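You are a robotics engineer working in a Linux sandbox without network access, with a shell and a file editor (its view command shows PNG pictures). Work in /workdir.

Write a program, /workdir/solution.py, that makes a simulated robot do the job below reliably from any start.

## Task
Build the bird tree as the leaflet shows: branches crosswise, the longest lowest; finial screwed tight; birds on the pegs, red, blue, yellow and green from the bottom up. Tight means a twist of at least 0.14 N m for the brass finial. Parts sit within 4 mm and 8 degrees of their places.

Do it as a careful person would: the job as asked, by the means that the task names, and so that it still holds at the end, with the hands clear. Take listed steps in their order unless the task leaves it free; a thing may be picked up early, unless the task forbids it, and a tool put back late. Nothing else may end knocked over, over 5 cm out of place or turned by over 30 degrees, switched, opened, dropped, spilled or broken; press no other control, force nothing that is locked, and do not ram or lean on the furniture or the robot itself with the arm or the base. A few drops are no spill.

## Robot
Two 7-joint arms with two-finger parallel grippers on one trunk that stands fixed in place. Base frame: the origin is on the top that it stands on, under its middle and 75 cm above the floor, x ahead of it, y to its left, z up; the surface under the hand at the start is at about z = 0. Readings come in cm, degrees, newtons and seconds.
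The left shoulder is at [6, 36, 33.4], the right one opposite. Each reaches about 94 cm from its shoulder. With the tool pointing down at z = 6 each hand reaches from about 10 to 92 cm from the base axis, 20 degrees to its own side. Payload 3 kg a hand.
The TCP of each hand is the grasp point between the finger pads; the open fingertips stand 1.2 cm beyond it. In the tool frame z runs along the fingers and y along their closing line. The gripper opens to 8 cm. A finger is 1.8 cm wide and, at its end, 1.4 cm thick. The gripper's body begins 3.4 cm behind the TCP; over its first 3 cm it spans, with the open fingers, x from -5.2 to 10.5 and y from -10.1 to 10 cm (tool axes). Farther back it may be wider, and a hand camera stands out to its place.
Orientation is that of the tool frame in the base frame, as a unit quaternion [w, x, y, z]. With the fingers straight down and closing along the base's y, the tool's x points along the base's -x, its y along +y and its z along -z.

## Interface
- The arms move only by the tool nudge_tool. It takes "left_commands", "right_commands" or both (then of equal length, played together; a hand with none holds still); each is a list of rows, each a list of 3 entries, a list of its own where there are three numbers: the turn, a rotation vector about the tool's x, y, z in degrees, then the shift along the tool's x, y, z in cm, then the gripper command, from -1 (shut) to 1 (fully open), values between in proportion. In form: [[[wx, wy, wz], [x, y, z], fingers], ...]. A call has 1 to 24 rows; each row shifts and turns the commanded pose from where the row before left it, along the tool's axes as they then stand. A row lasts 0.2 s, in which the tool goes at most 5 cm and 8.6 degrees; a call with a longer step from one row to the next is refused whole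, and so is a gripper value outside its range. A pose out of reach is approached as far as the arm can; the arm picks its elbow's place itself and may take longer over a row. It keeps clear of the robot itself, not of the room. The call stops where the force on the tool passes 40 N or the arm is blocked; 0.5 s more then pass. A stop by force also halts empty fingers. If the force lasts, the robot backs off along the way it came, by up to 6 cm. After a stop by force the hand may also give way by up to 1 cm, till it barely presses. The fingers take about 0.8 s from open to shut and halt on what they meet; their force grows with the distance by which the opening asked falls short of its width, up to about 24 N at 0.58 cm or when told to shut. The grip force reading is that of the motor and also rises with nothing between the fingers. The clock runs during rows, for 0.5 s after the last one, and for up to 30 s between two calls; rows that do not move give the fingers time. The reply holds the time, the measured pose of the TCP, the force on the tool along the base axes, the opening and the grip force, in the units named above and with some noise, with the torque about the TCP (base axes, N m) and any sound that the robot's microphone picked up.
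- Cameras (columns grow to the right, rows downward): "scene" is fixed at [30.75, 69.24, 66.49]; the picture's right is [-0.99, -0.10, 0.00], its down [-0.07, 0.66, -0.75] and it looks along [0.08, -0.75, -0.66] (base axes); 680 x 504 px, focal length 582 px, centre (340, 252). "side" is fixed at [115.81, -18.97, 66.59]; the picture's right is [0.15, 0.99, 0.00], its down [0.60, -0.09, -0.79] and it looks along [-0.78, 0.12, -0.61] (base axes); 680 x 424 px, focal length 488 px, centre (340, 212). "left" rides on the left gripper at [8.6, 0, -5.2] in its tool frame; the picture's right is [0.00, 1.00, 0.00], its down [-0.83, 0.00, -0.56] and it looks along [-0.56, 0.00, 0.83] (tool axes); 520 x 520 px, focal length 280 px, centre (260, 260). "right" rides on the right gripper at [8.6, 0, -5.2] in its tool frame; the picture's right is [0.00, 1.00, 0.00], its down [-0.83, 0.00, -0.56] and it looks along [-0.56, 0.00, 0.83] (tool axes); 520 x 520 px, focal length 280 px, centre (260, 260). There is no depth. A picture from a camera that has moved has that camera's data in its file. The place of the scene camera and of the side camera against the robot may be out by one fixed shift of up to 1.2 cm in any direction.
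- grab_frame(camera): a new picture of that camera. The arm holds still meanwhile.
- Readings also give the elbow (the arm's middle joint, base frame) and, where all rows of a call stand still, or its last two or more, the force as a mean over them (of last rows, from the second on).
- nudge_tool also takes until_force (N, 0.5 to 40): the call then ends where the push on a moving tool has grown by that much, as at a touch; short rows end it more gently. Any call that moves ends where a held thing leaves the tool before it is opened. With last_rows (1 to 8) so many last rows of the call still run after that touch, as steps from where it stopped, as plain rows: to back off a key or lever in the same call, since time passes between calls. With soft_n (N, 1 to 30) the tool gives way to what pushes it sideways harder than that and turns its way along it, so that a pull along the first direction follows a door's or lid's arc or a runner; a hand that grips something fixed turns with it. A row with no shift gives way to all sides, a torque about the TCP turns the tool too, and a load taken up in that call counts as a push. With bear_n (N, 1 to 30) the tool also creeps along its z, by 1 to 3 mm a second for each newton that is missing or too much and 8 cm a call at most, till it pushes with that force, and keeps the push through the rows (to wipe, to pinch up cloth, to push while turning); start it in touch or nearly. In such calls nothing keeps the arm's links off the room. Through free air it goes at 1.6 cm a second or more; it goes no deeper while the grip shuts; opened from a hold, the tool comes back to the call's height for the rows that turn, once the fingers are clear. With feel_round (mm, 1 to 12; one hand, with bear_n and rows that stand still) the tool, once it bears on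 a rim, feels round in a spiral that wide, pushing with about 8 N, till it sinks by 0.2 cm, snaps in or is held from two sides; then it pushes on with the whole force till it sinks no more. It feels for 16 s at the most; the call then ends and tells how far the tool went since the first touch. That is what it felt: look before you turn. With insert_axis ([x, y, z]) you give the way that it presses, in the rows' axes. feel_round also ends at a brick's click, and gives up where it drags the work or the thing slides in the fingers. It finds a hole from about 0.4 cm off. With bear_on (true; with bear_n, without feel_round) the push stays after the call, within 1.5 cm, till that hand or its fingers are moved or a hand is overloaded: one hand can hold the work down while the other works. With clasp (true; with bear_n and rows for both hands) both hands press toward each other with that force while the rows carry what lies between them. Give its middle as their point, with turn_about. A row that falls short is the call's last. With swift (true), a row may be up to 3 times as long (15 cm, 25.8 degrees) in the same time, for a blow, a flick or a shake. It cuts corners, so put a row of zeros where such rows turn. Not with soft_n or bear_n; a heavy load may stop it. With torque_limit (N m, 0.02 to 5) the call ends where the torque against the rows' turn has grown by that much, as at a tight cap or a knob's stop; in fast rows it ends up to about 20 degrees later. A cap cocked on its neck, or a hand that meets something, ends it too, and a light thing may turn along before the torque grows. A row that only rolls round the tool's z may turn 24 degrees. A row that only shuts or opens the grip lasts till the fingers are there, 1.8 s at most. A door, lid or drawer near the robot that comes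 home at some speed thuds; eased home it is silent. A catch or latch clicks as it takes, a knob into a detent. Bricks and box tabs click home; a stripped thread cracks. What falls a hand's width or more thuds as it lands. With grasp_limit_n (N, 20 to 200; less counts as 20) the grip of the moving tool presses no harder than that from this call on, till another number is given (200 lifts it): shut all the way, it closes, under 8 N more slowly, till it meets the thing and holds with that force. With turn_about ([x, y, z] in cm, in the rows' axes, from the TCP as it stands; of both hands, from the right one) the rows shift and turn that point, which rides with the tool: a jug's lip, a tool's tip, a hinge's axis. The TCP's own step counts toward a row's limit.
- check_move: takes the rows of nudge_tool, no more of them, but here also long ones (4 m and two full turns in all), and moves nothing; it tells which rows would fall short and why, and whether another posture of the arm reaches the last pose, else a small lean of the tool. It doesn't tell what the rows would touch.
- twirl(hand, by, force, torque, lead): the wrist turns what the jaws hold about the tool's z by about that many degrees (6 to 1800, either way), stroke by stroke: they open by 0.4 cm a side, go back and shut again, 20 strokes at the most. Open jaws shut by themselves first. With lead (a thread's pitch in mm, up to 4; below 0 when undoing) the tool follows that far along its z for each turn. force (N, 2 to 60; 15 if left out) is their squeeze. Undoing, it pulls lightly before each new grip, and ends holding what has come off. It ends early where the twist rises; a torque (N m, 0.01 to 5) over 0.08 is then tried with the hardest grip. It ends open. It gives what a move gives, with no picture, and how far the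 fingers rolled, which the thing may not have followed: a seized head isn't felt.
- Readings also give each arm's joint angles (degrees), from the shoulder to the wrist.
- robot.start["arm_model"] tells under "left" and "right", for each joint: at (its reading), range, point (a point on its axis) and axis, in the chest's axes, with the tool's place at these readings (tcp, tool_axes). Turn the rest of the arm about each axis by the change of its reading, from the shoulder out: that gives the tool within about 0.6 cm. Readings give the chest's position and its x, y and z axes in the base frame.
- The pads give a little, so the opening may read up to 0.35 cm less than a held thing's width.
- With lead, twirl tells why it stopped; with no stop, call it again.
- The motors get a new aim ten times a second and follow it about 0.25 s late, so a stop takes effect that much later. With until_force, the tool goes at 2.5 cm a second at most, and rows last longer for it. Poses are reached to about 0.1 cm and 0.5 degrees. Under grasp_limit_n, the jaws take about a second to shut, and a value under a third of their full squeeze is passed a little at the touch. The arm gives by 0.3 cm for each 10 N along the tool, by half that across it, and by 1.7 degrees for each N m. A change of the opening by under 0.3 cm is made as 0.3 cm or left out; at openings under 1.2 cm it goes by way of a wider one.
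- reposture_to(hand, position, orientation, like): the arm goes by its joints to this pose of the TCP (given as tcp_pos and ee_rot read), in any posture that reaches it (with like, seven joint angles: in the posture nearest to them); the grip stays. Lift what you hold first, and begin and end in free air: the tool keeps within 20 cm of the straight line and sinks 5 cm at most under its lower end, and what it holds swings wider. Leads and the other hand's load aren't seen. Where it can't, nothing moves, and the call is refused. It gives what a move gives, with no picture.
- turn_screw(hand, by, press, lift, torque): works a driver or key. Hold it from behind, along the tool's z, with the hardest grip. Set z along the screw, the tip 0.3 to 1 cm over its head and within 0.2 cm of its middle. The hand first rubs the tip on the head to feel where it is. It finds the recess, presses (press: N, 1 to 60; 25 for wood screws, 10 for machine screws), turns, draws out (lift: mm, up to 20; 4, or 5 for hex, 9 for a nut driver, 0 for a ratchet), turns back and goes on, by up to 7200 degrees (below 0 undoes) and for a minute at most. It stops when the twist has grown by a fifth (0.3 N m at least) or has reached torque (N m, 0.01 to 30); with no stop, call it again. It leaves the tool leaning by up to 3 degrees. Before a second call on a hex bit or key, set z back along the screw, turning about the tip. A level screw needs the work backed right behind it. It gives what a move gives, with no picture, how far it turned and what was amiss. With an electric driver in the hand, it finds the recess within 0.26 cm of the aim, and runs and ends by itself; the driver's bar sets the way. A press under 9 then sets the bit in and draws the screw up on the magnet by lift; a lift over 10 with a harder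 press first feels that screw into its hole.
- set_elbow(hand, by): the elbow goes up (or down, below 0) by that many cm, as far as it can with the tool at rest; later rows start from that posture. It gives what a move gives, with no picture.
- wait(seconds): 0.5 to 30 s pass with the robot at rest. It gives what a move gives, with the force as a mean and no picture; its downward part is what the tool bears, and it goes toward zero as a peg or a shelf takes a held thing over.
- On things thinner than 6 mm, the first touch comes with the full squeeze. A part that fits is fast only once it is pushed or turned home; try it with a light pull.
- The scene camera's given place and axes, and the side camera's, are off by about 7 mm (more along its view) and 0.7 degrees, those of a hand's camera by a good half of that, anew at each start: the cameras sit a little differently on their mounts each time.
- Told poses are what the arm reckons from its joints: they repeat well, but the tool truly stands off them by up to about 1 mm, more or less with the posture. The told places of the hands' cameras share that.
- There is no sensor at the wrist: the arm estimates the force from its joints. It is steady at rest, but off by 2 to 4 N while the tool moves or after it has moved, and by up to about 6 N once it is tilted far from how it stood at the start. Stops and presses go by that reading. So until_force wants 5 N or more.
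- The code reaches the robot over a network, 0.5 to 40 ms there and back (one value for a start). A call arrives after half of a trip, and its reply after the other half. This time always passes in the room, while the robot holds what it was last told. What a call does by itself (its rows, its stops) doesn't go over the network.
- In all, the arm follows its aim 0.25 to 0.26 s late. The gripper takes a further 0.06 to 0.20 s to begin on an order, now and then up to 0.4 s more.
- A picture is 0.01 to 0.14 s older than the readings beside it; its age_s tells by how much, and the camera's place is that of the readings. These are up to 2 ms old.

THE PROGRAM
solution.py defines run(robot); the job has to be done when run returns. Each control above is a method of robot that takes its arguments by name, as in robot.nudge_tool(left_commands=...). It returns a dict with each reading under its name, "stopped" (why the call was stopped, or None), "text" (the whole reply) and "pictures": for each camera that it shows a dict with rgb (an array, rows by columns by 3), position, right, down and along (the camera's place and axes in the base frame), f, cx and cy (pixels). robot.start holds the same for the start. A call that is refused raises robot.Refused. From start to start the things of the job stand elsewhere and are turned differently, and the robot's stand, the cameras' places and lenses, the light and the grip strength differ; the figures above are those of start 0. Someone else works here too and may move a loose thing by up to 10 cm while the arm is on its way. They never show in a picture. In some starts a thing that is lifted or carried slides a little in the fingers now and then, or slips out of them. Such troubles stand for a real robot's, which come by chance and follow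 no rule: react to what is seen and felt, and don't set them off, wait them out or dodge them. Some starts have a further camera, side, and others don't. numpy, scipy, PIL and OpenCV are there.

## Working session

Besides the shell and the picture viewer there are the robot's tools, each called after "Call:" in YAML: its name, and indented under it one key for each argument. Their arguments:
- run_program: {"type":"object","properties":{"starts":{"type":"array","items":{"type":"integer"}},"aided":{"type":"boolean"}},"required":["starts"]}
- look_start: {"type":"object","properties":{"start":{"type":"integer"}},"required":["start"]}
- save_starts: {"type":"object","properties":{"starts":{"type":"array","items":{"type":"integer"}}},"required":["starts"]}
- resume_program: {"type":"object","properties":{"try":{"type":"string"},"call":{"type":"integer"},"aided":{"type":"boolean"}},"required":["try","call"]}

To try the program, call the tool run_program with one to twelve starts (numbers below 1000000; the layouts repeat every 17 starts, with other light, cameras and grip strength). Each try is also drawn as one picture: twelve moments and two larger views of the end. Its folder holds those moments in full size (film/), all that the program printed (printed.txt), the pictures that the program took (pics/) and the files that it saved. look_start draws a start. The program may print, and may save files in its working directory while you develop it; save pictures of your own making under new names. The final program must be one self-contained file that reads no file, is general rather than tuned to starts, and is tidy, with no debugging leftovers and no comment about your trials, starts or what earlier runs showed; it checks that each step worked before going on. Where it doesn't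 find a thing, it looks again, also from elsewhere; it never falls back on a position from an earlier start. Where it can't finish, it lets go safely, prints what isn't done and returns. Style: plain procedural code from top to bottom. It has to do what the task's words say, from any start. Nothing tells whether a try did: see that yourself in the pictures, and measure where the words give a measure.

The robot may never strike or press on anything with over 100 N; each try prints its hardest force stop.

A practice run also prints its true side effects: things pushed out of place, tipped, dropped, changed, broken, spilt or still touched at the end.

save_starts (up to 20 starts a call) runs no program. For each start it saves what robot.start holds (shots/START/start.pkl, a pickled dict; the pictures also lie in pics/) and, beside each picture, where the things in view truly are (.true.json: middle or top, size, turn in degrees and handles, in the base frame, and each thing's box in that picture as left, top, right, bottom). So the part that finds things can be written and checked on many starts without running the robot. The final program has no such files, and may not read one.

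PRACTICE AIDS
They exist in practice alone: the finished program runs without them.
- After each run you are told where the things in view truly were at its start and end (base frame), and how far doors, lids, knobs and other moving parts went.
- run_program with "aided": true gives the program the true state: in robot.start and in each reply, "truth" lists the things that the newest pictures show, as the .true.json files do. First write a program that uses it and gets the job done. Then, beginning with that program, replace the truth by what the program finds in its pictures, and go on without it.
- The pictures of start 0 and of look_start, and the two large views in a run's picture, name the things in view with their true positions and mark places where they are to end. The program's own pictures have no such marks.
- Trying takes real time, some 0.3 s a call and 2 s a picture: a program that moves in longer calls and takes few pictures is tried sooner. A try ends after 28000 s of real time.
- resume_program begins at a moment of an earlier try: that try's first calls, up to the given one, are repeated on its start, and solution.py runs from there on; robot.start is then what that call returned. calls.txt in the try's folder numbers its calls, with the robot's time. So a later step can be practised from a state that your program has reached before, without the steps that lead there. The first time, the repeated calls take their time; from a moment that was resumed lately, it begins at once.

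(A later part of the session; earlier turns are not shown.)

```bash
cd /workdir; ls; ls src dev runs | head -120; wc -l src/*.py dev/*.py; cat src/a_base.py src/b_shapes.py
```

```text
dev
pics
runs
shots
solution.py
src
start0
dev:
cal0.py
cal_left.npy
cal_right.npy
e1.py
e2.py
e3.py
e4.py
e5.py
e6.py
fake.py
leaf.png
m1.py
m2.py
m3.py
m4.py
mont.py
o.png
o2.png
o3.png
orth2.py
ortho.py
sc0.png
sc12.png
sc16.png
sc4.png
sc8.png
sd.png
shapefit.py
t.py
t2.py
x1.py
xlib.py

runs:
002_start1
003_start1
004_start1
005_start1
006_start1
007_start1
008_start1
009_start1
010_start1
010_start13
011_start0
011_start10
011_start11
011_start12
011_start4
011_start7

src:
a_base.py
b_shapes.py
c_arm.py
d_see.py
e_fit.py
f_survey.py
g_find.py
  102 src/a_base.py
  138 src/b_shapes.py
  269 src/c_arm.py
  109 src/d_see.py
  169 src/e_fit.py
   65 src/f_survey.py
  158 src/g_find.py
   51 dev/cal0.py
   22 dev/e1.py
   34 dev/e2.py
   38 dev/e3.py
   21 dev/e4.py
   28 dev/e5.py
   32 dev/e6.py
   52 dev/fake.py
   15 dev/m1.py
   11 dev/m2.py
    8 dev/m3.py
    9 dev/m4.py
   15 dev/mont.py
   29 dev/orth2.py
   19 dev/ortho.py
   41 dev/shapefit.py
   18 dev/t.py
   14 dev/t2.py
   23 dev/x1.py
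   64 dev/xlib.py
 1554 total
"""Builds the bird tree: stem, spacers and branches, finial, birds.

Lengths are in cm and angles in degrees. A pose is a 4 x 4 matrix in the base frame.
Each part is found by fitting its shape to the hand cameras' pictures, carried along
paths checked against a model of the table, and looked at again once it is in place.
"""
from itertools import product
from types import SimpleNamespace

import cv2
import numpy as np
from numpy.linalg import inv, norm
from scipy import ndimage
from scipy.spatial import ConvexHull
from scipy.spatial.transform import Rotation

HANDS = ("left", "right")
job = SimpleNamespace()


class Setback(Exception):
    """A step did not work as planned; the caller looks again and retries."""


# ---------------------------------------------------------------- geometry

def shift(x=0.0, y=0.0, z=0.0):
    pose = np.eye(4)
    pose[:3, 3] = x, y, z
    return pose


def spin(vector):
    """The pose that turns by a rotation vector."""
    pose = np.eye(4)
    pose[:3, :3] = Rotation.from_rotvec(vector, degrees=True).as_matrix()
    return pose


def turn(axis, angle):
    return spin([angle * (axis == name) for name in "xyz"])


def apply(pose, points):
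    return points @ np.swapaxes(pose[..., :3, :3], -1, -2) + pose[..., None, :3, 3]


def moved(pose, offset):
    return shift(*offset) @ pose


def rotation_between(a, b):
    """The rotation vector from pose a to pose b, in a's axes."""
    relative = np.swapaxes(a[..., :3, :3], -1, -2) @ b[..., :3, :3]
    return Rotation.from_matrix(relative).as_rotvec(degrees=True)


def heading_of(vector):
    return np.degrees(np.arctan2(vector[1], vector[0]))


def lean_of(pose):
    return np.degrees(np.arccos(np.clip(pose[..., 2, 2], -1, 1)))


def pointing(heading, tilt=0.0):
    """The tool's turn when its camera looks toward a heading; a positive tilt lowers the camera."""
    return turn("z", heading) @ turn("y", 180 - tilt)


def block(low, high, frame=np.eye(4), rounding=0.0):
    """An obstacle: a box between two corners in a frame, with rounded edges."""
    low, high = np.array(low, float), np.array(high, float)
    return frame @ shift(*(low + high) / 2), (high - low) / 2 - rounding, rounding


def ball(centre, radius):
    return shift(*centre), np.zeros(3), radius


def skin(box, spacing):
    """Points spread over the faces of a box."""
    frame, half = box[0], box[1] + box[2]
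    ticks = [np.linspace(-h, h, int(np.ceil(2 * h / spacing)) + 1) for h in half]
    points = np.array(list(product(*ticks)))
    return apply(frame, points[(np.abs(points) > half - 1e-6).any(1)])


def gaps(points, boxes):
    """The distance of each point to the nearest of some boxes, below zero inside one."""
    points = points.astype(np.float32)
    nearest = np.full(points.shape[:-1], 50, np.float32)
    for frame, half, rounding in boxes:
        frame = inv(frame).astype(np.float32)
        beyond = np.abs(points @ frame[:3, :3].T + frame[:3, 3]) - half.astype(np.float32)
        x, y, z = np.moveaxis(beyond, -1, 0)
        outside = np.sqrt(np.maximum(x, 0) ** 2 + np.maximum(y, 0) ** 2 + np.maximum(z, 0) ** 2)
        inside = np.minimum(np.maximum(np.maximum(x, y), z), 0)
        nearest = np.minimum(nearest, outside + inside - rounding)
    return nearest


# ---------------------------------------------------------------- the shapes of the kit

BOARD_TOP, BOARD_HALF = 1.2, (13.25, 43.75)
BASE_TOP, BASE_HALF, STEM_FOOT = 4.0, 5.5, 1.8
STEM_WOOD, STEM_LENGTH = 19.2, 20.0
SPACER_HEIGHT, BRANCH_THICKNESS, PEG_HEIGHT = 3.2, 1.0, 0.85
BRANCH_LENGTHS = (23.0, 20.0, 15.0, 12.0)
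BIRD_COLOURS = ("red", "blue", "yellow", "green")


def lathe(profile, frame=np.eye(4), sides=20):
    """The corners of a turned piece, given as (radius, height) pairs."""
    angles = (np.arange(sides) + 0.5) * 2 * np.pi / sides
    return apply(frame, np.array([(r * np.cos(a), r * np.sin(a), z) for r, z in profile for a in angles]))


def egg(radii, frame, rings=11):
    angles = np.linspace(0.1, np.pi - 0.1, rings)
    return apply(frame, lathe(zip(np.sin(angles), np.cos(angles)), sides=2 * rings) * radii)


def brick(low, high, frame=np.eye(4)):
    return apply(frame, np.array(list(product(*zip(low, high))), float))


def square(half, z):
    return lathe([(half * np.sqrt(2), z)], sides=4)


def edge_samples(start, end, facing, other_facing, piece):
    length = norm(end - start)
    count = int(np.ceil(length / (0.25 + 0.02 * length)))
    return [(*(start + (end - start) * (k + 0.5) / count), *((end - start) / count), *facing, *other_facing, piece)
            for k in range(count)]


def make_shape(pieces, rims=(), **more):
    """A shape of convex pieces, with points along their edges and along the rims of its holes."""
    planes, samples = [], []
    for piece, corners in enumerate(pieces):
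        hull = ConvexHull(corners)
        planes.append(np.unique(hull.equations.round(4), axis=0))
        for face, side in product(range(len(hull.simplices)), range(3)):
            other = hull.neighbors[face, side]
            facing, other_facing = hull.equations[[face, other], :3]
            if other > face and facing @ other_facing < 0.9999:
                samples += edge_samples(*corners[np.delete(hull.simplices[face], side)], facing, other_facing, piece)
    for corners, up in rims:
        for start, end in zip(corners, np.roll(corners, 1, 0)):
            samples += edge_samples(start, end, (0, 0, up), (0, 0, up), -1)
    samples = np.array(samples)
    keep = np.ones(len(samples), bool)
    for (piece, walls), sign in product(enumerate(planes), (0.03, -0.03)):
        beside = samples[:, :3] + sign * (samples[:, 6:9] - samples[:, 9:12])
        keep &= (samples[:, 12] == piece) | (samples[:, 12] < 0) | ((beside @ walls[:, :3].T + walls[:, 3]).max(1) > 0)
    point, run, facing, other_facing, piece = np.split(samples[keep], [3, 6, 9, 12], 1)
    crease = ((facing * other_facing).sum(1) < 0.6) | (piece[:, 0] < 0)
    return SimpleNamespace(pieces=pieces, corners=np.vstack(pieces), planes=planes, point=point, run=run, facing=facing,
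                           other_facing=other_facing, piece=piece[:, 0], crease=crease, **more)


def base_shape():
    return make_shape([brick((-BASE_HALF, -BASE_HALF, BASE_TOP - 0.01), (BASE_HALF, BASE_HALF, BASE_TOP))],
                      [(square(0.63, BASE_TOP), 1)])


def stem_shape():
    """Its frame is at the lower end, z along it."""
    pieces = [brick((-0.58, -0.58, 0.02), (0.58, 0.58, STEM_WOOD - 0.02)), lathe([(0.25, STEM_WOOD), (0.25, STEM_LENGTH)], sides=12)]
    return make_shape(pieces, middle=np.array([0, 0, 9.6]), outline=(9.0, 0.65), boxes=[block((-0.6, -0.6, 0), (0.6, 0.6, STEM_LENGTH))])


def spacer_shape():
    return make_shape([lathe([(1.5, 0), (1.5, SPACER_HEIGHT)])],
                      [(lathe([(0.93, 0)]), -1), (lathe([(0.93, SPACER_HEIGHT)]), 1)], middle=np.array([0, 0, 1.6]),
                      outline=(0, 1.6),
                      boxes=[block((-1.5, -1.5, -0.1), (1.5, 1.5, 3.3), rounding=0.9)])


def branch_shape(length):
    """Its frame is under the hub, x along it."""
    half, top = length / 2, BRANCH_THICKNESS
    corners = [shift(x * (half - 0.6), y * 0.3) for x, y in product((-1, 1), repeat=2)]
    pegs = [shift(side * (half - 1.1), 0, top) for side in (-1, 1)]
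    pieces = [np.vstack([lathe([(0.59, 0.02), (0.59, top - 0.02)], corner, 16) for corner in corners]),
              brick((-1.39, -1.39, 0.02), (1.39, 1.39, top - 0.02))]
    pieces += [lathe([(0.18, 0), (0.18, PEG_HEIGHT - 0.15), (0.08, PEG_HEIGHT)], peg, 12) for peg in pegs]
    boxes = [block((-half, -0.9, 0), (half, 0.9, top)), block((-1.4, -1.4, 0), (1.4, 1.4, top))]
    boxes += [block((-0.25, -0.25, 0), (0.25, 0.25, PEG_HEIGHT), peg) for peg in pegs]
    return make_shape(pieces, [(square(0.65, top), 1), (square(0.65, 0), -1)], middle=np.array([0, 0, 0.5]),
                      outline=(half - 0.9, 0.95), boxes=boxes, pegs=pegs)


def finial_shape():
    return make_shape([lathe([(1.21, 0), (1.21, 1.58), (0.62, 2.54), (0.02, 3.03)], sides=24)],
                      middle=np.array([0, 0, 1.2]), outline=(0, 1.25),
                      boxes=[block((-1.25, -1.25, -0.2), (1.25, 1.25, 3.0), rounding=0.9)])


def bird_shape():
    """Its frame is under the foot, x where the beak points."""
    tail = (0, -0.52, -0.13), (1.6, 0.52, 0.13), shift(-2.1, 0, 2.21) @ turn("y", 35)
    body = [(1.4 * np.sqrt(1 - ((z - 1.1) / 1.7) ** 2), z) for z in np.arange(0, 2.8, 0.3)]
    pieces = [lathe(body, sides=24), egg((0.87, 0.87, 0.88), shift(0.3, 0, 2.84), 13), brick(*tail),
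              lathe([(0.27, -0.6), (0.01, 0)], shift(1.78, 0, 2.85) @ turn("y", 90), 10)]
    pieces += [egg((0.96, 0.22, 0.61), shift(-0.19, side * 1.26, 1.41) @ turn("y", 22), 9) for side in (-1, 1)]
    boxes = [block((-1.4, -1.4, -0.25), (1.4, 1.4, 2.6), rounding=1.25), ball((0.3, 0, 2.84), 0.87), block(*tail)]
    return make_shape(pieces, middle=np.array([0, 0, 1.5]), outline=(0, 1.45), boxes=boxes)


def kit():
    """All parts in the order in which they go on, each with the level of the tree that it belongs to."""
    def part(name, kind, shape, level):
        return SimpleNamespace(name=name, kind=kind, shape=shape, level=level, pose=None, hand=None, built=False)

    spacer, bird = spacer_shape(), bird_shape()
    parts = [part("stem", "stem", stem_shape(), 0)]
    for level, length in enumerate(BRANCH_LENGTHS):
        parts += [part("spacer %d" % (level + 1), "spacer", spacer, level),
                  part("%d cm branch" % length, "branch", branch_shape(length), level)]
    parts.append(part("finial", "finial", finial_shape(), 4))
    for (level, colour), which in product(enumerate(BIRD_COLOURS), ("first", "second")):
        parts.append(part("%s %s bird" % (which, colour), colour, bird, level))
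    return parts


def furniture(site):
    """The board, the base between its cleats, and the two rests for the stem."""
    (x, y), half = BOARD_HALF, BASE_HALF
    return [block((-x, -y, -1), (x, y, BOARD_TOP), site), block((-half, -half, 0), (half, half, BASE_TOP), site),
            block((-half - 1, -2.8, 0), (half + 1, 2.8, 2.3), site), block((-2.8, -half - 1, 0), (2.8, half + 1, 2.3), site),
            block((-12.6, -33.5, 0), (-9, -32.5, 1.9), site), block((-12.6, -20.9, 0), (-9, -19.9, 1.9), site)]


def part_boxes(part, pose):
    return [(pose @ frame, half, rounding) for frame, half, rounding in part.shape.boxes]
```

```bash
cd /workdir; cat src/c_arm.py
```

```text
# ---------------------------------------------------------------- the robot's body

CAMERA_MOUNT = shift(8.64, 0, -5.2) @ turn("y", -34.2) @ turn("z", 90)
EASY_POSTURE = np.array([0, 10, 0, 110, 0, 65, -45.0])
POSTURE_WEIGHTS = np.array([0.2, 0.2, 1.0, 0.1, 0.4, 0.2, 0.1])
ARM_RADII = np.array([7.5, 8.5, 7, 7, 4.5, 4.5, 6.5, 6, 6, 5.5, 5.5])


def tool_pose(hand):
    w, x, y, z = job.now[hand + "_ee_rot"]
    return shift(*job.now[hand + "_tcp_pos"]) @ spin(Rotation.from_quat([x, y, z, w]).as_rotvec(degrees=True))


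def posture(hand):
    return np.array(job.now[hand + "_joint angles"], float)


def finger_boxes(opening):
    near = opening / 2
    return [block((-0.9, near, -1.2), (0.9, near + 1.4, 1.2), turn("z", side)) for side in (0, 180)] + \
           [block((-1.05, near + 0.4, -3.6), (1.05, near + 2.7, -1.2), turn("z", side)) for side in (0, 180)]


def hand_boxes(hand):
    """The gripper's body with its camera and the wrist's last link, in the tool frame."""
    return [block((-2.0, -10.2, -11.5), (2.0, 10.2, -3.4)),
            block((-5.2, -1.7, -8.2), (-2.0, 1.7, -4.4)),
            block((-1.4, -1.4, -2.8), (1.4, 1.4, 0.1), CAMERA_MOUNT),
            block((0, -0.6, -0.6), (6.5, 0.6, 0.6), shift(2, 0, -9.7) @ turn("y", -26)),
            block((-3.2, -3.5, -10.5), (3.2, 3.5, -8.5)),
            block((-4.4, -4.4, -16), (4.4, 10, -10.4), turn("z", 0 if hand == "left" else 180))]


def hand_points(hand, opening):
    return np.vstack([skin(box, 0.6) for box in finger_boxes(opening)] + [job.hand_skin[hand]])


def arm_axes(hand, postures):
    """Points on the joint axes, their directions and the tool's pose, for many postures."""
    model = job.robot.start["arm_model"][hand]
    frame = np.tile(job.chest, (len(postures), 1, 1))
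    points, axes = [], []
    for point, axis, change in zip(np.array(model["point"]), np.array(model["axis"]), (postures - model["at"]).T):
        points.append(frame[:, :3, :3] @ point + frame[:, :3, 3])
        axes.append(frame[:, :3, :3] @ axis)
        step = np.tile(np.eye(4), (len(postures), 1, 1))
        step[:, :3, :3] = Rotation.from_rotvec(np.outer(change, axis), degrees=True).as_matrix()
        step[:, :3, 3] = point - step[:, :3, :3] @ point
        frame = frame @ step
    tool = shift(*model["tcp"])
    tool[:3, :3] = np.transpose(model["tool_axes"])
    return np.stack(points, 1), np.stack(axes, 1), frame @ tool


def arm_balls(hand, postures):
    """Centres of the balls that cover an arm from the upper arm to the wrist, and the tool's pose."""
    points, axes, tool = arm_axes(hand, postures)
    upper, elbow, wrist = points[:, 2], points[:, 3], points[:, 4]
    back = axes[:, 4] * np.sign(((elbow - wrist) * axes[:, 4]).sum(1, keepdims=True))
    strut, behind = wrist + 7.5 * axes[:, 5], tool[:, :3, 3] - 19.5 * tool[:, :3, 2]
    centres = [upper, elbow, wrist + 32 * back, wrist + 23 * back, strut + 16 * back, strut + 8 * back,
               strut, wrist, (wrist + behind) / 2, behind, behind - 5 * tool[:, :3, 2]]
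    return np.stack(centres, 1), tool


def solve_arm(hand, goals, postures, relax=False):
    """Postures that reach the goals, from given ones on, and whether each does so with room to spare."""
    low, high = np.transpose(job.robot.start["arm_model"][hand]["range"])
    postures = np.array(postures, float)
    rounds = 45 if relax else 14
    for count in range(rounds):
        points, axes, tool = arm_axes(hand, postures)
        twist = np.radians(np.einsum("nij,nj->ni", tool[:, :3, :3], rotation_between(tool, goals)))
        error = np.hstack([(goals[:, :3, 3] - tool[:, :3, 3]) / 30, twist])
        jacobian = np.concatenate([np.cross(axes, tool[:, None, :3, 3] - points) / 30, axes], 2)
        undo = jacobian @ inv(np.swapaxes(jacobian, 1, 2) @ jacobian + 0.003 * np.eye(6))
        step = np.degrees(np.einsum("nij,nj->ni", undo, error))
        if relax and count < rounds - 10:
            pull = 0.3 * POSTURE_WEIGHTS * (EASY_POSTURE - postures)
            pull += np.maximum(low + 28 - postures, 0) - np.maximum(postures - high + 28, 0)
            step += pull - np.einsum("nij,nkj,nk->ni", undo, jacobian, pull)
        postures += step * np.minimum(1, 25 / (np.abs(step).max(1, keepdims=True) + 1e-9))
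        if relax:
            postures[:, 6] = (postures[:, 6] - EASY_POSTURE[6] + 180) % 360 - 180 + EASY_POSTURE[6]
        postures[:, :6] = np.clip(postures[:, :6], low[:6], high[:6])
    agile = np.linalg.svd(jacobian, compute_uv=False)[:, -1] > 0.12
    inside = ((postures > low + 5) & (postures < high - 5)).all(1)
    return postures, (norm(error, axis=1) < 0.004) & agile & inside


def best_postures(hand, goals):
    """For each goal an easy, free posture near the present one, and its cost (infinite if there is none)."""
    now = posture(hand)
    seeds = np.array([now, EASY_POSTURE, EASY_POSTURE + (0, 0, 0, 0, 80, 0, 0), EASY_POSTURE - (0, 0, 0, 0, 80, 0, 0)])
    postures, good = solve_arm(hand, np.repeat(goals, len(seeds), 0), np.tile(seeds, (len(goals), 1)), relax=True)
    good &= arm_gap(hand, postures) > 1.5
    cost = np.sqrt(((postures - EASY_POSTURE) ** 2) @ POSTURE_WEIGHTS) / 60 + np.abs(postures - now).max(1) / 200
    cost = np.where(good, cost, np.inf).reshape(len(goals), -1)
    return postures.reshape(len(goals), -1, 7)[np.arange(len(goals)), cost.argmin(1)], cost.min(1)


# ---------------------------------------------------------------- what is in the way

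def obstacles(hand, without=()):
    """All that a hand must keep clear of: the furniture, the parts and the other arm."""
    other = HANDS[hand == "left"]
    centres, tool = arm_balls(other, posture(other)[None])
    boxes = [ball(centre, radius + 1) for centre, radius in zip(centres[0], ARM_RADII)]
    boxes += [(tool[0] @ frame, half, 1.0) for frame, half, _ in hand_boxes(other) + finger_boxes(8)]
    boxes += job.fixed + job.unseen + job.leaflet
    for part in job.parts:
        if part.pose is not None and part.hand is None and all(part is not left_out for left_out in without):
            boxes += part_boxes(part, part.pose)
    return boxes


def least_gap(poses, points, boxes):
    """For each pose, the least distance from the points that ride on it to the boxes."""
    centre = points.mean(0)
    reach = norm(points - centre, axis=1).max() + 4
    centres = apply(poses, centre[None])[:, 0]
    least = np.full(len(poses), 4.0)
    for box in boxes:
        near = np.flatnonzero((gaps(centres, [box]) < reach) & (least > -0.5))
        for some in np.array_split(near, len(near) // 200 + 1):
            least[some] = np.minimum(least[some], gaps(apply(poses[some], points), [box]).min(1))
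    return least


def arm_gap(hand, postures):
    return (gaps(arm_balls(hand, postures)[0], obstacles(hand)) - ARM_RADII).min(1)


def carried_points(hand):
    """The hand as it is, with what it holds, as points in the tool frame."""
    points = [hand_points(hand, job.now[hand + "_width"])]
    for part in job.parts:
        if part.hand == hand:
            points += [skin(box, 0.8) for box in part_boxes(part, part.in_hand)]
    return np.vstack(points)


# ---------------------------------------------------------------- moving

def call(control, **arguments):
    reply = getattr(job.robot, control)(**arguments)
    job.now = {**job.now, **reply}
    return reply


def slide(hand, goal, pace=4.0, **options):
    """Moves the tool straight to a pose, by at most pace cm a row; tells why it stopped early, if so."""
    tool = job.aim[hand]
    way, twist = goal[:3, 3] - tool[:3, 3], rotation_between(tool, goal)
    count = int(max(1, np.ceil(norm(way) / pace), np.ceil(norm(twist) / 7)))
    rows = []
    for _ in range(count):
        rows.append([(twist / count).tolist(), (way @ tool[:3, :3] / count).tolist(), job.grip[hand]])
        tool = tool @ spin(twist / count)
    for first in range(0, count, 24):
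        stopped = call("nudge_tool", **{hand + "_commands": rows[first:first + 24]}, **options)["stopped"]
        if stopped:
            job.aim[hand] = tool_pose(hand)
            return stopped
    job.aim[hand] = goal
    return None


def set_opening(hand, opening):
    job.grip[hand] = float(np.clip(opening / 4 - 1, -1, 1))
    call("nudge_tool", **{hand + "_commands": [[[0, 0, 0], [0, 0, 0], job.grip[hand]]]})
    return job.now[hand + "_width"]


def leg_is_free(hand, start, end, points, boxes):
    """Whether the straight way between two postures is free; it may begin and end close to things."""
    tools = arm_axes(hand, np.linspace(start, end, 9))[2]
    length = norm(np.diff(apply(tools, points[::40]), axis=0), axis=2).max(1).sum()
    count = int(length / 1.5) + 3
    centres, tools = arm_balls(hand, np.linspace(start, end, count))
    line = np.linspace(tools[0, :3, 3], tools[-1, :3, 3], count)
    if norm(tools[:, :3, 3] - line, axis=1).max() > 17 or tools[:, 2, 3].min() < line[:, 2].min() - 3.5:
        return False
    gap = np.minimum(least_gap(tools, points, boxes), (gaps(centres, boxes) - ARM_RADII).min(1))
    gone = np.linspace(0, length, count)
    wanted = np.minimum(gap[0] - 0.15 + 0.12 * gone, gap[-1] - 0.15 + 0.12 * gone[::-1])
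    return (gap >= np.minimum(wanted, 1.8)).all()


def detours(hand, start):
    """Postures above and behind a given one, through which a way may lead."""
    tool = arm_axes(hand, start[None])[2][0]
    home = job.chest[:3, 3] + job.robot.start["arm_model"][hand]["point"][0] - tool[:3, 3]
    home *= (1, 1, 0) / norm(home[:2])
    offsets = [(0, 0, rise) - back * tool[:3, 2] + inward * home
               for rise, back, inward in [(5, 0, 0), (0, 7, 0), (11, 0, 0), (8, 8, 0), (18, 0, 0), (18, 0, 10),
                                          (26, 0, 5), (34, 0, 12), (22, 0, -10)]]
    postures, good = solve_arm(hand, np.array([moved(tool, offset) for offset in offsets]), [start] * len(offsets))
    return [start] + list(postures[good])


def find_way(hand, start, end):
    """The shortest free chain of postures between two, or None."""
    points, boxes = carried_points(hand), obstacles(hand)
    leaving, arriving = detours(hand, start), detours(hand, end)
    stops = np.array(leaving + arriving + [job.rest[hand], (leaving[-1] + arriving[-1]) / 2])
    last, extra = len(leaving), len(stops) - 2
    chains = [(0, a, *middle, last + b, last) for a, b, middle in
              product(range(len(leaving)), range(len(arriving)), [(), (extra,), (extra + 1,)])]
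    chains = [list(dict.fromkeys(chain)) for chain in chains]
    chains.sort(key=lambda chain: np.abs(np.diff(stops[chain], axis=0)).max(1).sum() + 10 * len(chain))
    free = {}
    for chain in chains:
        legs = list(zip(chain, chain[1:]))
        if all(free.get(leg, True) for leg in legs):
            for leg in legs:
                if leg not in free:
                    free[leg] = leg_is_free(hand, *stops[list(leg)], points, boxes)
                if not free[leg]:
                    break
            else:
                return stops[chain[1:]]
    return None


def travel(hand, goal, end):
    """Takes the arm through free air to a pose, which it reaches in a given posture."""
    way = find_way(hand, posture(hand), end)
    if way is None:
        raise Setback("no free way for the %s arm" % hand)
    for stop, pose in zip(way, list(arm_axes(hand, way)[2][:-1]) + [goal]):
        x, y, z, w = Rotation.from_matrix(pose[:3, :3]).as_quat()
        try:
            stopped = call("reposture_to", hand=hand, position=pose[:3, 3].tolist(), orientation=[w, x, y, z],
                           like=stop.tolist())["stopped"]
        except job.robot.Refused as refusal:
            raise Setback("a move was refused: %s" % refusal)
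        job.aim[hand] = tool_pose(hand) if stopped else pose
        if stopped:
            raise Setback(stopped)


def rest_pose(hand):
    return shift(38, 42 if hand == "left" else -42, 44) @ pointing(0)


def park(hand):
    if np.abs(posture(hand) - job.rest[hand]).max() > 8:
        travel(hand, rest_pose(hand), job.rest[hand])


def wake_up(robot):
    vars(job).clear()
    job.robot, job.now = robot, dict(robot.start)
    job.chest = shift(*robot.start["chest position"])
    job.chest[:3, :3] = np.transpose(robot.start["chest axes"])
    job.aim = {hand: tool_pose(hand) for hand in HANDS}
    job.grip = {hand: job.now[hand + "_width"] / 4 - 1 for hand in HANDS}
    job.lens, job.cast = {hand: np.eye(4) for hand in HANDS}, {}
    job.hand_skin = {hand: np.vstack([skin(box, 1.6 if k == 5 else 1.0) for k, box in enumerate(hand_boxes(hand))])
                     for hand in HANDS}
    job.rest = {hand: solve_arm(hand, rest_pose(hand)[None], [EASY_POSTURE], relax=True)[0][0] for hand in HANDS}
    job.fixed = [block((-200, -200, -50), (200, 200, 0)), block((-4, -4, -5), (4, 4, 120), rounding=3),
                 block((-8, -8, -5), (8, 8, 12), rounding=5)]
    for side in (-36, 36):
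        job.fixed += [block((-10, side - 9, -9), (14, side + 9, 30), rounding=8), ball((6, side, 33), 12)]
    job.parts, job.leaflet, job.unseen = [], [], []
```

```bash
cd /workdir; cat src/d_see.py src/e_fit.py
```

```text
# ---------------------------------------------------------------- pictures

# Hue from and to, saturation from and to, least brightness.
COLOURS = {"red": (-12, 11, 0.5, 1, 35), "blue": (200, 228, 0.36, 1, 25), "yellow": (35, 60, 0.5, 1, 35),
           "green": (95, 145, 0.26, 1, 20), "finial": (34, 60, 0.4, 1, 25), "spacer": (22, 40, 0.16, 0.52, 62),
           "stem": (23, 37, 0.36, 0.7, 62), "branch": (-35, 24, 0.1, 0.62, 25)}


def as_view(camera, picture):
    """A picture with its camera's told pose; that of a hand's camera is corrected by job.lens."""
    told = shift(*picture["position"])
    left, _, right = np.linalg.svd(np.stack([picture["right"], picture["down"], picture["along"]], 1))
    told[:3, :3] = left @ right
    rgb = cv2.GaussianBlur(np.asarray(picture["rgb"], np.float32), (0, 0), 0.7)
    view = SimpleNamespace(camera=camera, told=told, focal=picture["f"], rgb=rgb, kinds={},
                           centre=np.array([picture["cx"], picture["cy"]]) - 0.5, free=np.ones(rgb.shape[:2], bool))
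    if camera in HANDS:
        view.tool = told @ inv(CAMERA_MOUNT)
        view.tool[:3, 3] = job.now[camera + "_tcp_pos"]
        view.told = view.tool @ CAMERA_MOUNT
        view.free = ~gripper_mask(view, job.now[camera + "_width"])
    return view


def look(camera):
    return as_view(camera, call("grab_frame", camera=camera)["pictures"][camera])


def eye_of(view):
    return view.told @ job.lens.get(view.camera, np.eye(4))


def project(view, points, eye=None):
    local = apply(inv(eye_of(view) if eye is None else eye), points)
    return local[..., :2] / np.maximum(local[..., 2:], 0.5) * view.focal + view.centre


def pick_pixels(image, pixels, outside=0):
    """The image's values at the nearest pixels."""
    column, row = np.moveaxis(np.rint(pixels).astype(int), -1, 0)
    inside = (column >= 0) & (column < image.shape[1]) & (row >= 0) & (row < image.shape[0])
    values = image[np.where(inside, row, 0), np.where(inside, column, 0)]
    values[~inside] = outside
    return values


def paint_hull(mask, pixels):
    hull = cv2.convexHull(np.rint(np.clip(pixels, -3000, 3000) * 8).astype(np.int32))
    cv2.fillConvexPoly(mask, hull, 1, shift=3)


def gripper_mask(view, opening):
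    """The pixels of a hand's picture that its own fingers and body cover."""
    mask = np.zeros(view.rgb.shape[:2], np.uint8)
    for box in finger_boxes(opening + 0.1) + [block((-2, -10, -5), (2, 10, -3.5))]:
        paint_hull(mask, project(view, apply(view.tool, skin(box, 30))))
    return cv2.dilate(mask, np.ones((7, 7), np.uint8)) > 0


def floor_grid(xs, ys, z):
    return np.stack(np.broadcast_arrays(xs[:, None], ys[None, :], z), -1).astype(float)


def board_colour(view):
    """Where a picture has the board's greyish teal, judged against the picture's own whites."""
    rgb = cv2.GaussianBlur(view.rgb, (0, 0), 1.5) + 4
    light = rgb.mean(2)
    whites = rgb[(light > np.percentile(light, 75)) & (rgb.max(2) < 252)]
    red, green, blue = np.moveaxis(np.log(rgb / np.median(whites / whites[:, 1:2], 0)), -1, 0)
    return (red - green < -0.05) & (red - green > -0.3) & (np.abs(blue - green - 0.03) < 0.12)


def locate_board(views):
    """The rough pose of the board's middle on the table, x away from the robot, and how well it matches."""
    xs, ys = np.arange(-10.0, 110), np.arange(-90.0, 90)
    grid = floor_grid(xs, ys, BOARD_TOP)
    teal = np.any([pick_pixels(board_colour(view) & view.free, project(view, grid)) for view in views], 0)
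    offsets = floor_grid(np.arange(-50.0, 51), np.arange(-50.0, 51), 0)
    best = (-np.inf, None)
    for heading in np.arange(-90, 90, 1.5):
        x, y, _ = np.moveaxis(np.abs(apply(turn("z", -heading), offsets)), -1, 0)
        face = (x < BOARD_HALF[0] - 0.6) & (y < BOARD_HALF[1] - 0.6) & (np.maximum(x, y) > BASE_HALF + 1)
        weights = np.where(face, 1.0, -1.0 * ((x < BOARD_HALF[0] + 4) & (y < BOARD_HALF[1] + 4))) / face.sum()
        match = cv2.filter2D(teal.astype(np.float32), -1, weights.astype(np.float32), borderType=cv2.BORDER_CONSTANT)
        i, j = np.unravel_index(match.argmax(), match.shape)
        if match[i, j] > best[0]:
            away = np.cos(np.radians(heading - heading_of((xs[i], ys[j])))) > 0
            best = (match[i, j], shift(xs[i], ys[j]) @ turn("z", heading if away else heading + 180))
    return best[1], best[0]


def balance_colours(hand, views):
    """Notes the colour cast of a hand's camera, as it shows on the board."""
    grid = apply(job.site, floor_grid(np.arange(-12.0, 12), np.arange(-42.0, 42), BOARD_TOP))
    colours = np.vstack([pick_pixels(view.rgb, project(view, grid))[pick_pixels(view.free, project(view, grid))]
                         for view in views]) + 1
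    job.cast[hand] = (np.median(colours / colours[:, 1:2], 0) / (0.89, 1, 1.02)).astype(np.float32)


def kind_mask(view, kind):
    """Where a picture has the colour of a kind of part."""
    if not view.kinds:
        hue, strength, light = np.moveaxis(cv2.cvtColor(view.rgb / job.cast[view.camera], cv2.COLOR_RGB2HSV), -1, 0)
        hue = (hue + 60) % 360 - 60
        view.kinds = {name: (hue > first) & (hue < last) & (strength > weakest) & (strength < strongest) & (light > dark)
                      for name, (first, last, weakest, strongest, dark) in COLOURS.items()}
    return view.kinds[kind]


# ---------------------------------------------------------------- fitting a shape to pictures

CHROMA = (2.0 * np.eye(3) - 0.45).astype(np.float32)


def box_planes(box):
    frame, half, rounding = box
    normals = np.vstack([frame[:3, :3].T, -frame[:3, :3].T])
    return np.column_stack([normals, -normals @ frame[:3, 3] - np.tile(half + 0.8 * rounding, 2)])


def crossing(points, eye, planes):
    """Whether the sight lines through some points meet a convex piece, and whether in front of them."""
    depth = points @ planes[:, :3].T + planes[:, 3]
    rate = (eye - points) @ planes[:, :3].T
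    along = -depth / np.where(np.abs(rate) < 1e-9, 1e-9, rate)
    enter, leave = np.where(rate < 0, along, -np.inf).max(1), np.where(rate >= 0, along, np.inf).min(1)
    meets = (enter < leave) & (enter < 1)
    return meets, meets & (leave > 0.002)


def visible_edges(shape, view, seen, covers):
    """The shape's edge points that show when it has the pose seen in the camera's frame.

    Gives them with their outward directions in the picture, the pixels of edge that each
    stands for, and whether each lies on the outline.
    """
    eye = inv(seen)[:3, 3]
    front, other_front = ((facing * (eye - shape.point)).sum(1) > 0 for facing in (shape.facing, shape.other_facing))
    index = np.flatnonzero((front != other_front) | (shape.crease & front))
    point, outline = shape.point[index], (front != other_front)[index]
    pixel = project(view, point, inv(seen))
    run = project(view, point + 0.1 * shape.run[index], inv(seen)) - pixel
    normal = run[:, ::-1] * (1, -1) / (norm(run, axis=1, keepdims=True) + 1e-9)
    outward = shape.facing[index] + shape.other_facing[index]
    normal *= np.where(((project(view, point + 0.01 * outward, inv(seen)) - pixel) * normal).sum(1) < 0, -1, 1)[:, None]
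    shows = (apply(seen, point)[:, 2] > 2) & pick_pixels(view.free, pixel)
    for piece, planes in enumerate(shape.planes):
        meets, hides = crossing(point, eye, planes)
        shows &= ~hides | (shape.piece[index] == piece)
        outline &= ~meets | (shape.piece[index] == piece)
    for box in covers:
        shows &= ~crossing(apply(seen, point), np.zeros(3), box_planes(box))[1]
    return point[shows], normal[shows], np.minimum(10 * norm(run, axis=1), 8)[shows], outline[shows]


def edge_peaks(view, pixel, normal, outline, reach, kind):
    """Along each line, where the picture's four likeliest edges lie, and how likely each is."""
    offsets = np.arange(-reach - 3, reach + 3.1, 0.5)
    lines = (pixel[:, None] + offsets[:, None] * normal[:, None]).astype(np.float32)
    colour = cv2.remap(view.rgb, lines, None, cv2.INTER_CUBIC, borderMode=cv2.BORDER_REPLICATE)
    slope = norm((colour[:, 2:] - colour[:, :-2]) @ CHROMA, axis=2) / (colour.mean((1, 2))[:, None] + 30)
    before, peak, after = slope[:, 4:-6], slope[:, 5:-5], slope[:, 6:-4]
    score = peak ** 2 / (peak ** 2 + 0.06 ** 2) * ((peak > before) & (peak >= after))
    place = offsets[6:-6] + 0.25 * (before - after) / np.minimum(before - 2 * peak + after, -1e-6)
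    if kind is not None:
        own = cv2.remap(kind_mask(view, kind).astype(np.float32), lines, None, cv2.INTER_LINEAR)
        inside, outside = (own[:, :-12] + own[:, 2:-10]) / 2, (own[:, 12:] + own[:, 10:-2]) / 2
        score *= np.where(outline[:, None], (0.55 + 0.45 * inside) * (1 - 0.4 * outside), 1)
    best = np.argsort(-score, 1)[:, :4]
    return np.take_along_axis(place, best, 1), np.take_along_axis(score, best, 1)


def measure_edges(shape, placing, guess, views, kind, covers, reach):
    """For all edge points in all views: the edges found, their scores and weights, and how they move with the guess."""
    found = []
    for view in views:
        seen = placing(guess, view)
        point, normal, weight, outline = visible_edges(shape, view, seen, covers(view))
        if len(point) > 3:
            pixel = project(view, point, inv(seen))
            nudged = np.array([placing(guess + step, view) for step in 0.01 * np.eye(len(guess))])
            motion = ((project(view, point, inv(nudged)) - pixel) * normal).sum(2).T / 0.01
            span = np.clip(reach * np.percentile(norm(motion, axis=1), 80), 3, 40).round()
            found.append((*edge_peaks(view, pixel, normal, outline, span, kind), weight, motion))
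    return [np.concatenate(column) for column in zip(*found)]


def search_edges(place, score, weight, motion, scale):
    """The change of the guess that brings the most edge points onto edges, by ever narrower random trials."""
    random = np.random.default_rng(0)
    some = random.choice(len(weight), 250, p=weight / weight.sum())
    place, score, motion = (values[some].astype(np.float32) for values in (place, score, motion))
    mean, spread = np.zeros(motion.shape[1]), scale ** 2 * np.eye(motion.shape[1])
    for _ in range(6):
        trials = random.multivariate_normal(mean, spread, 400).astype(np.float32)
        trials[0] = mean
        offsets = trials @ motion.T
        width = np.maximum(0.35 * offsets.std(0), 0.9)[:, None]
        match = (score / (1 + ((offsets[..., None] - place) / width) ** 2)).max(2).mean(1)
        best = trials[np.argsort(0.002 * (trials ** 2).sum(1) - match)[:30]]
        mean, spread = best.mean(0), 1.3 * np.cov(best.T) + 1e-6 * np.eye(len(mean))
    return mean


def fit_edges(shape, placing, count, views, kind=None, covers=lambda view: ()):
    """Finds count numbers, each about 0 +- 1, for which placing(numbers, view) lays the shape on the picture's edges.

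    Gives them, the share of the edges that match, and how many pixels of edge there were to match.
    """
    guess, quality, amount = np.zeros(count), 0.0, 0.0
    for reach, searching in ((2.5, True), (0.8, True), (0.2, False)):
        found = measure_edges(shape, placing, guess, views, kind, covers, reach)
        if not found:
            return guess, 0.0, 0.0
        place, score, weight, motion = found
        change = search_edges(*found, reach / 2.5) if searching else np.zeros(count)
        for width in (2.0, 1.5, 1.0, 1.0, 0.8, 0.8):
            miss = place - (motion @ change)[:, None]
            match = score * np.exp(-0.5 * (miss / width) ** 2)
            miss, match = np.take_along_axis(miss, match.argmax(1)[:, None], 1)[:, 0], match.max(1)
            weighted = motion.T * (weight * match / 4)
            change += np.linalg.solve(weighted @ motion + np.eye(count), weighted @ miss - guess - change)
        guess, quality, amount = guess + change, weight @ match / weight.sum(), weight.sum()
    return guess, quality, amount


def nudge(numbers):
    return shift(*numbers[:3]) @ spin(numbers[3:])


def calibrate(hand, views):
    """Finds the base, and with it how the hand's camera really sits on its mount; tells how well they match."""
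    shape, quality = base_shape(), 0.0
    for site_spread, lens_spread in (((1.2, 1.2, 0.1, 0, 0, 1.5), (0, 0, 0, 0, 0, 0)),
                                     ((0.3, 0.3, 0.1, 0.2, 0.2, 0.5), (0.4, 0.4, 0.5, 0.5, 0.5, 0.5)),
                                     ((0.3, 0.3, 0.1, 0.2, 0.2, 0.5), (0.3, 0.3, 0.3, 0.4, 0.4, 0.4))):
        def placing(numbers, view):
            return inv(eye_of(view) @ nudge(numbers[6:] * lens_spread)) @ job.site @ nudge(numbers[:6] * site_spread)

        numbers, quality, _ = fit_edges(shape, placing, 12, views)
        job.lens[hand] = job.lens[hand] @ nudge(numbers[6:] * lens_spread)
        site = job.site @ nudge(numbers[:6] * site_spread)
        job.debug_site = site
        job.site = shift(*apply(site, np.array([[0, 0, BASE_TOP]]))[0, :2]) @ turn("z", heading_of(site[:, 0]))
    return quality


def covers_for(part):
    """The things that may hide a part, as a function that gives them in a view's camera frame."""
    boxes = [box for other in job.parts if other is not part and other.pose is not None and other.hand is None
             for box in part_boxes(other, other.pose)] + furniture(job.site)[:2] + job.leaflet

    def covers(view):
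        back = inv(eye_of(view))
        sight = np.linspace(eye_of(view)[:3, 3], centre_of(part.shape, part.pose), 12)
        size = norm(part.shape.corners - part.shape.middle, axis=1).max()
        return [(back @ box[0], box[1] - 0.1, box[2]) for box in boxes if gaps(sight, [box]).min() < size + 1]

    return covers


def centre_of(shape, pose):
    return apply(pose, shape.middle[None])[..., 0, :]


def fit_pose(shape, pose, views, spread, kind, covers):
    """Fits a shape that may be off a pose by a spread in x, y, z and in turns about them, about its middle."""
    pivot = shift(*centre_of(shape, pose))
    spread = np.array(spread, float)

    def posed(numbers):
        return pivot @ nudge(numbers * spread) @ inv(pivot) @ pose

    numbers, quality, amount = fit_edges(shape, lambda numbers, view: inv(eye_of(view)) @ posed(numbers), 6, views,
                                         kind, covers)
    return posed(numbers), quality * min(1.0, amount / 120)
```

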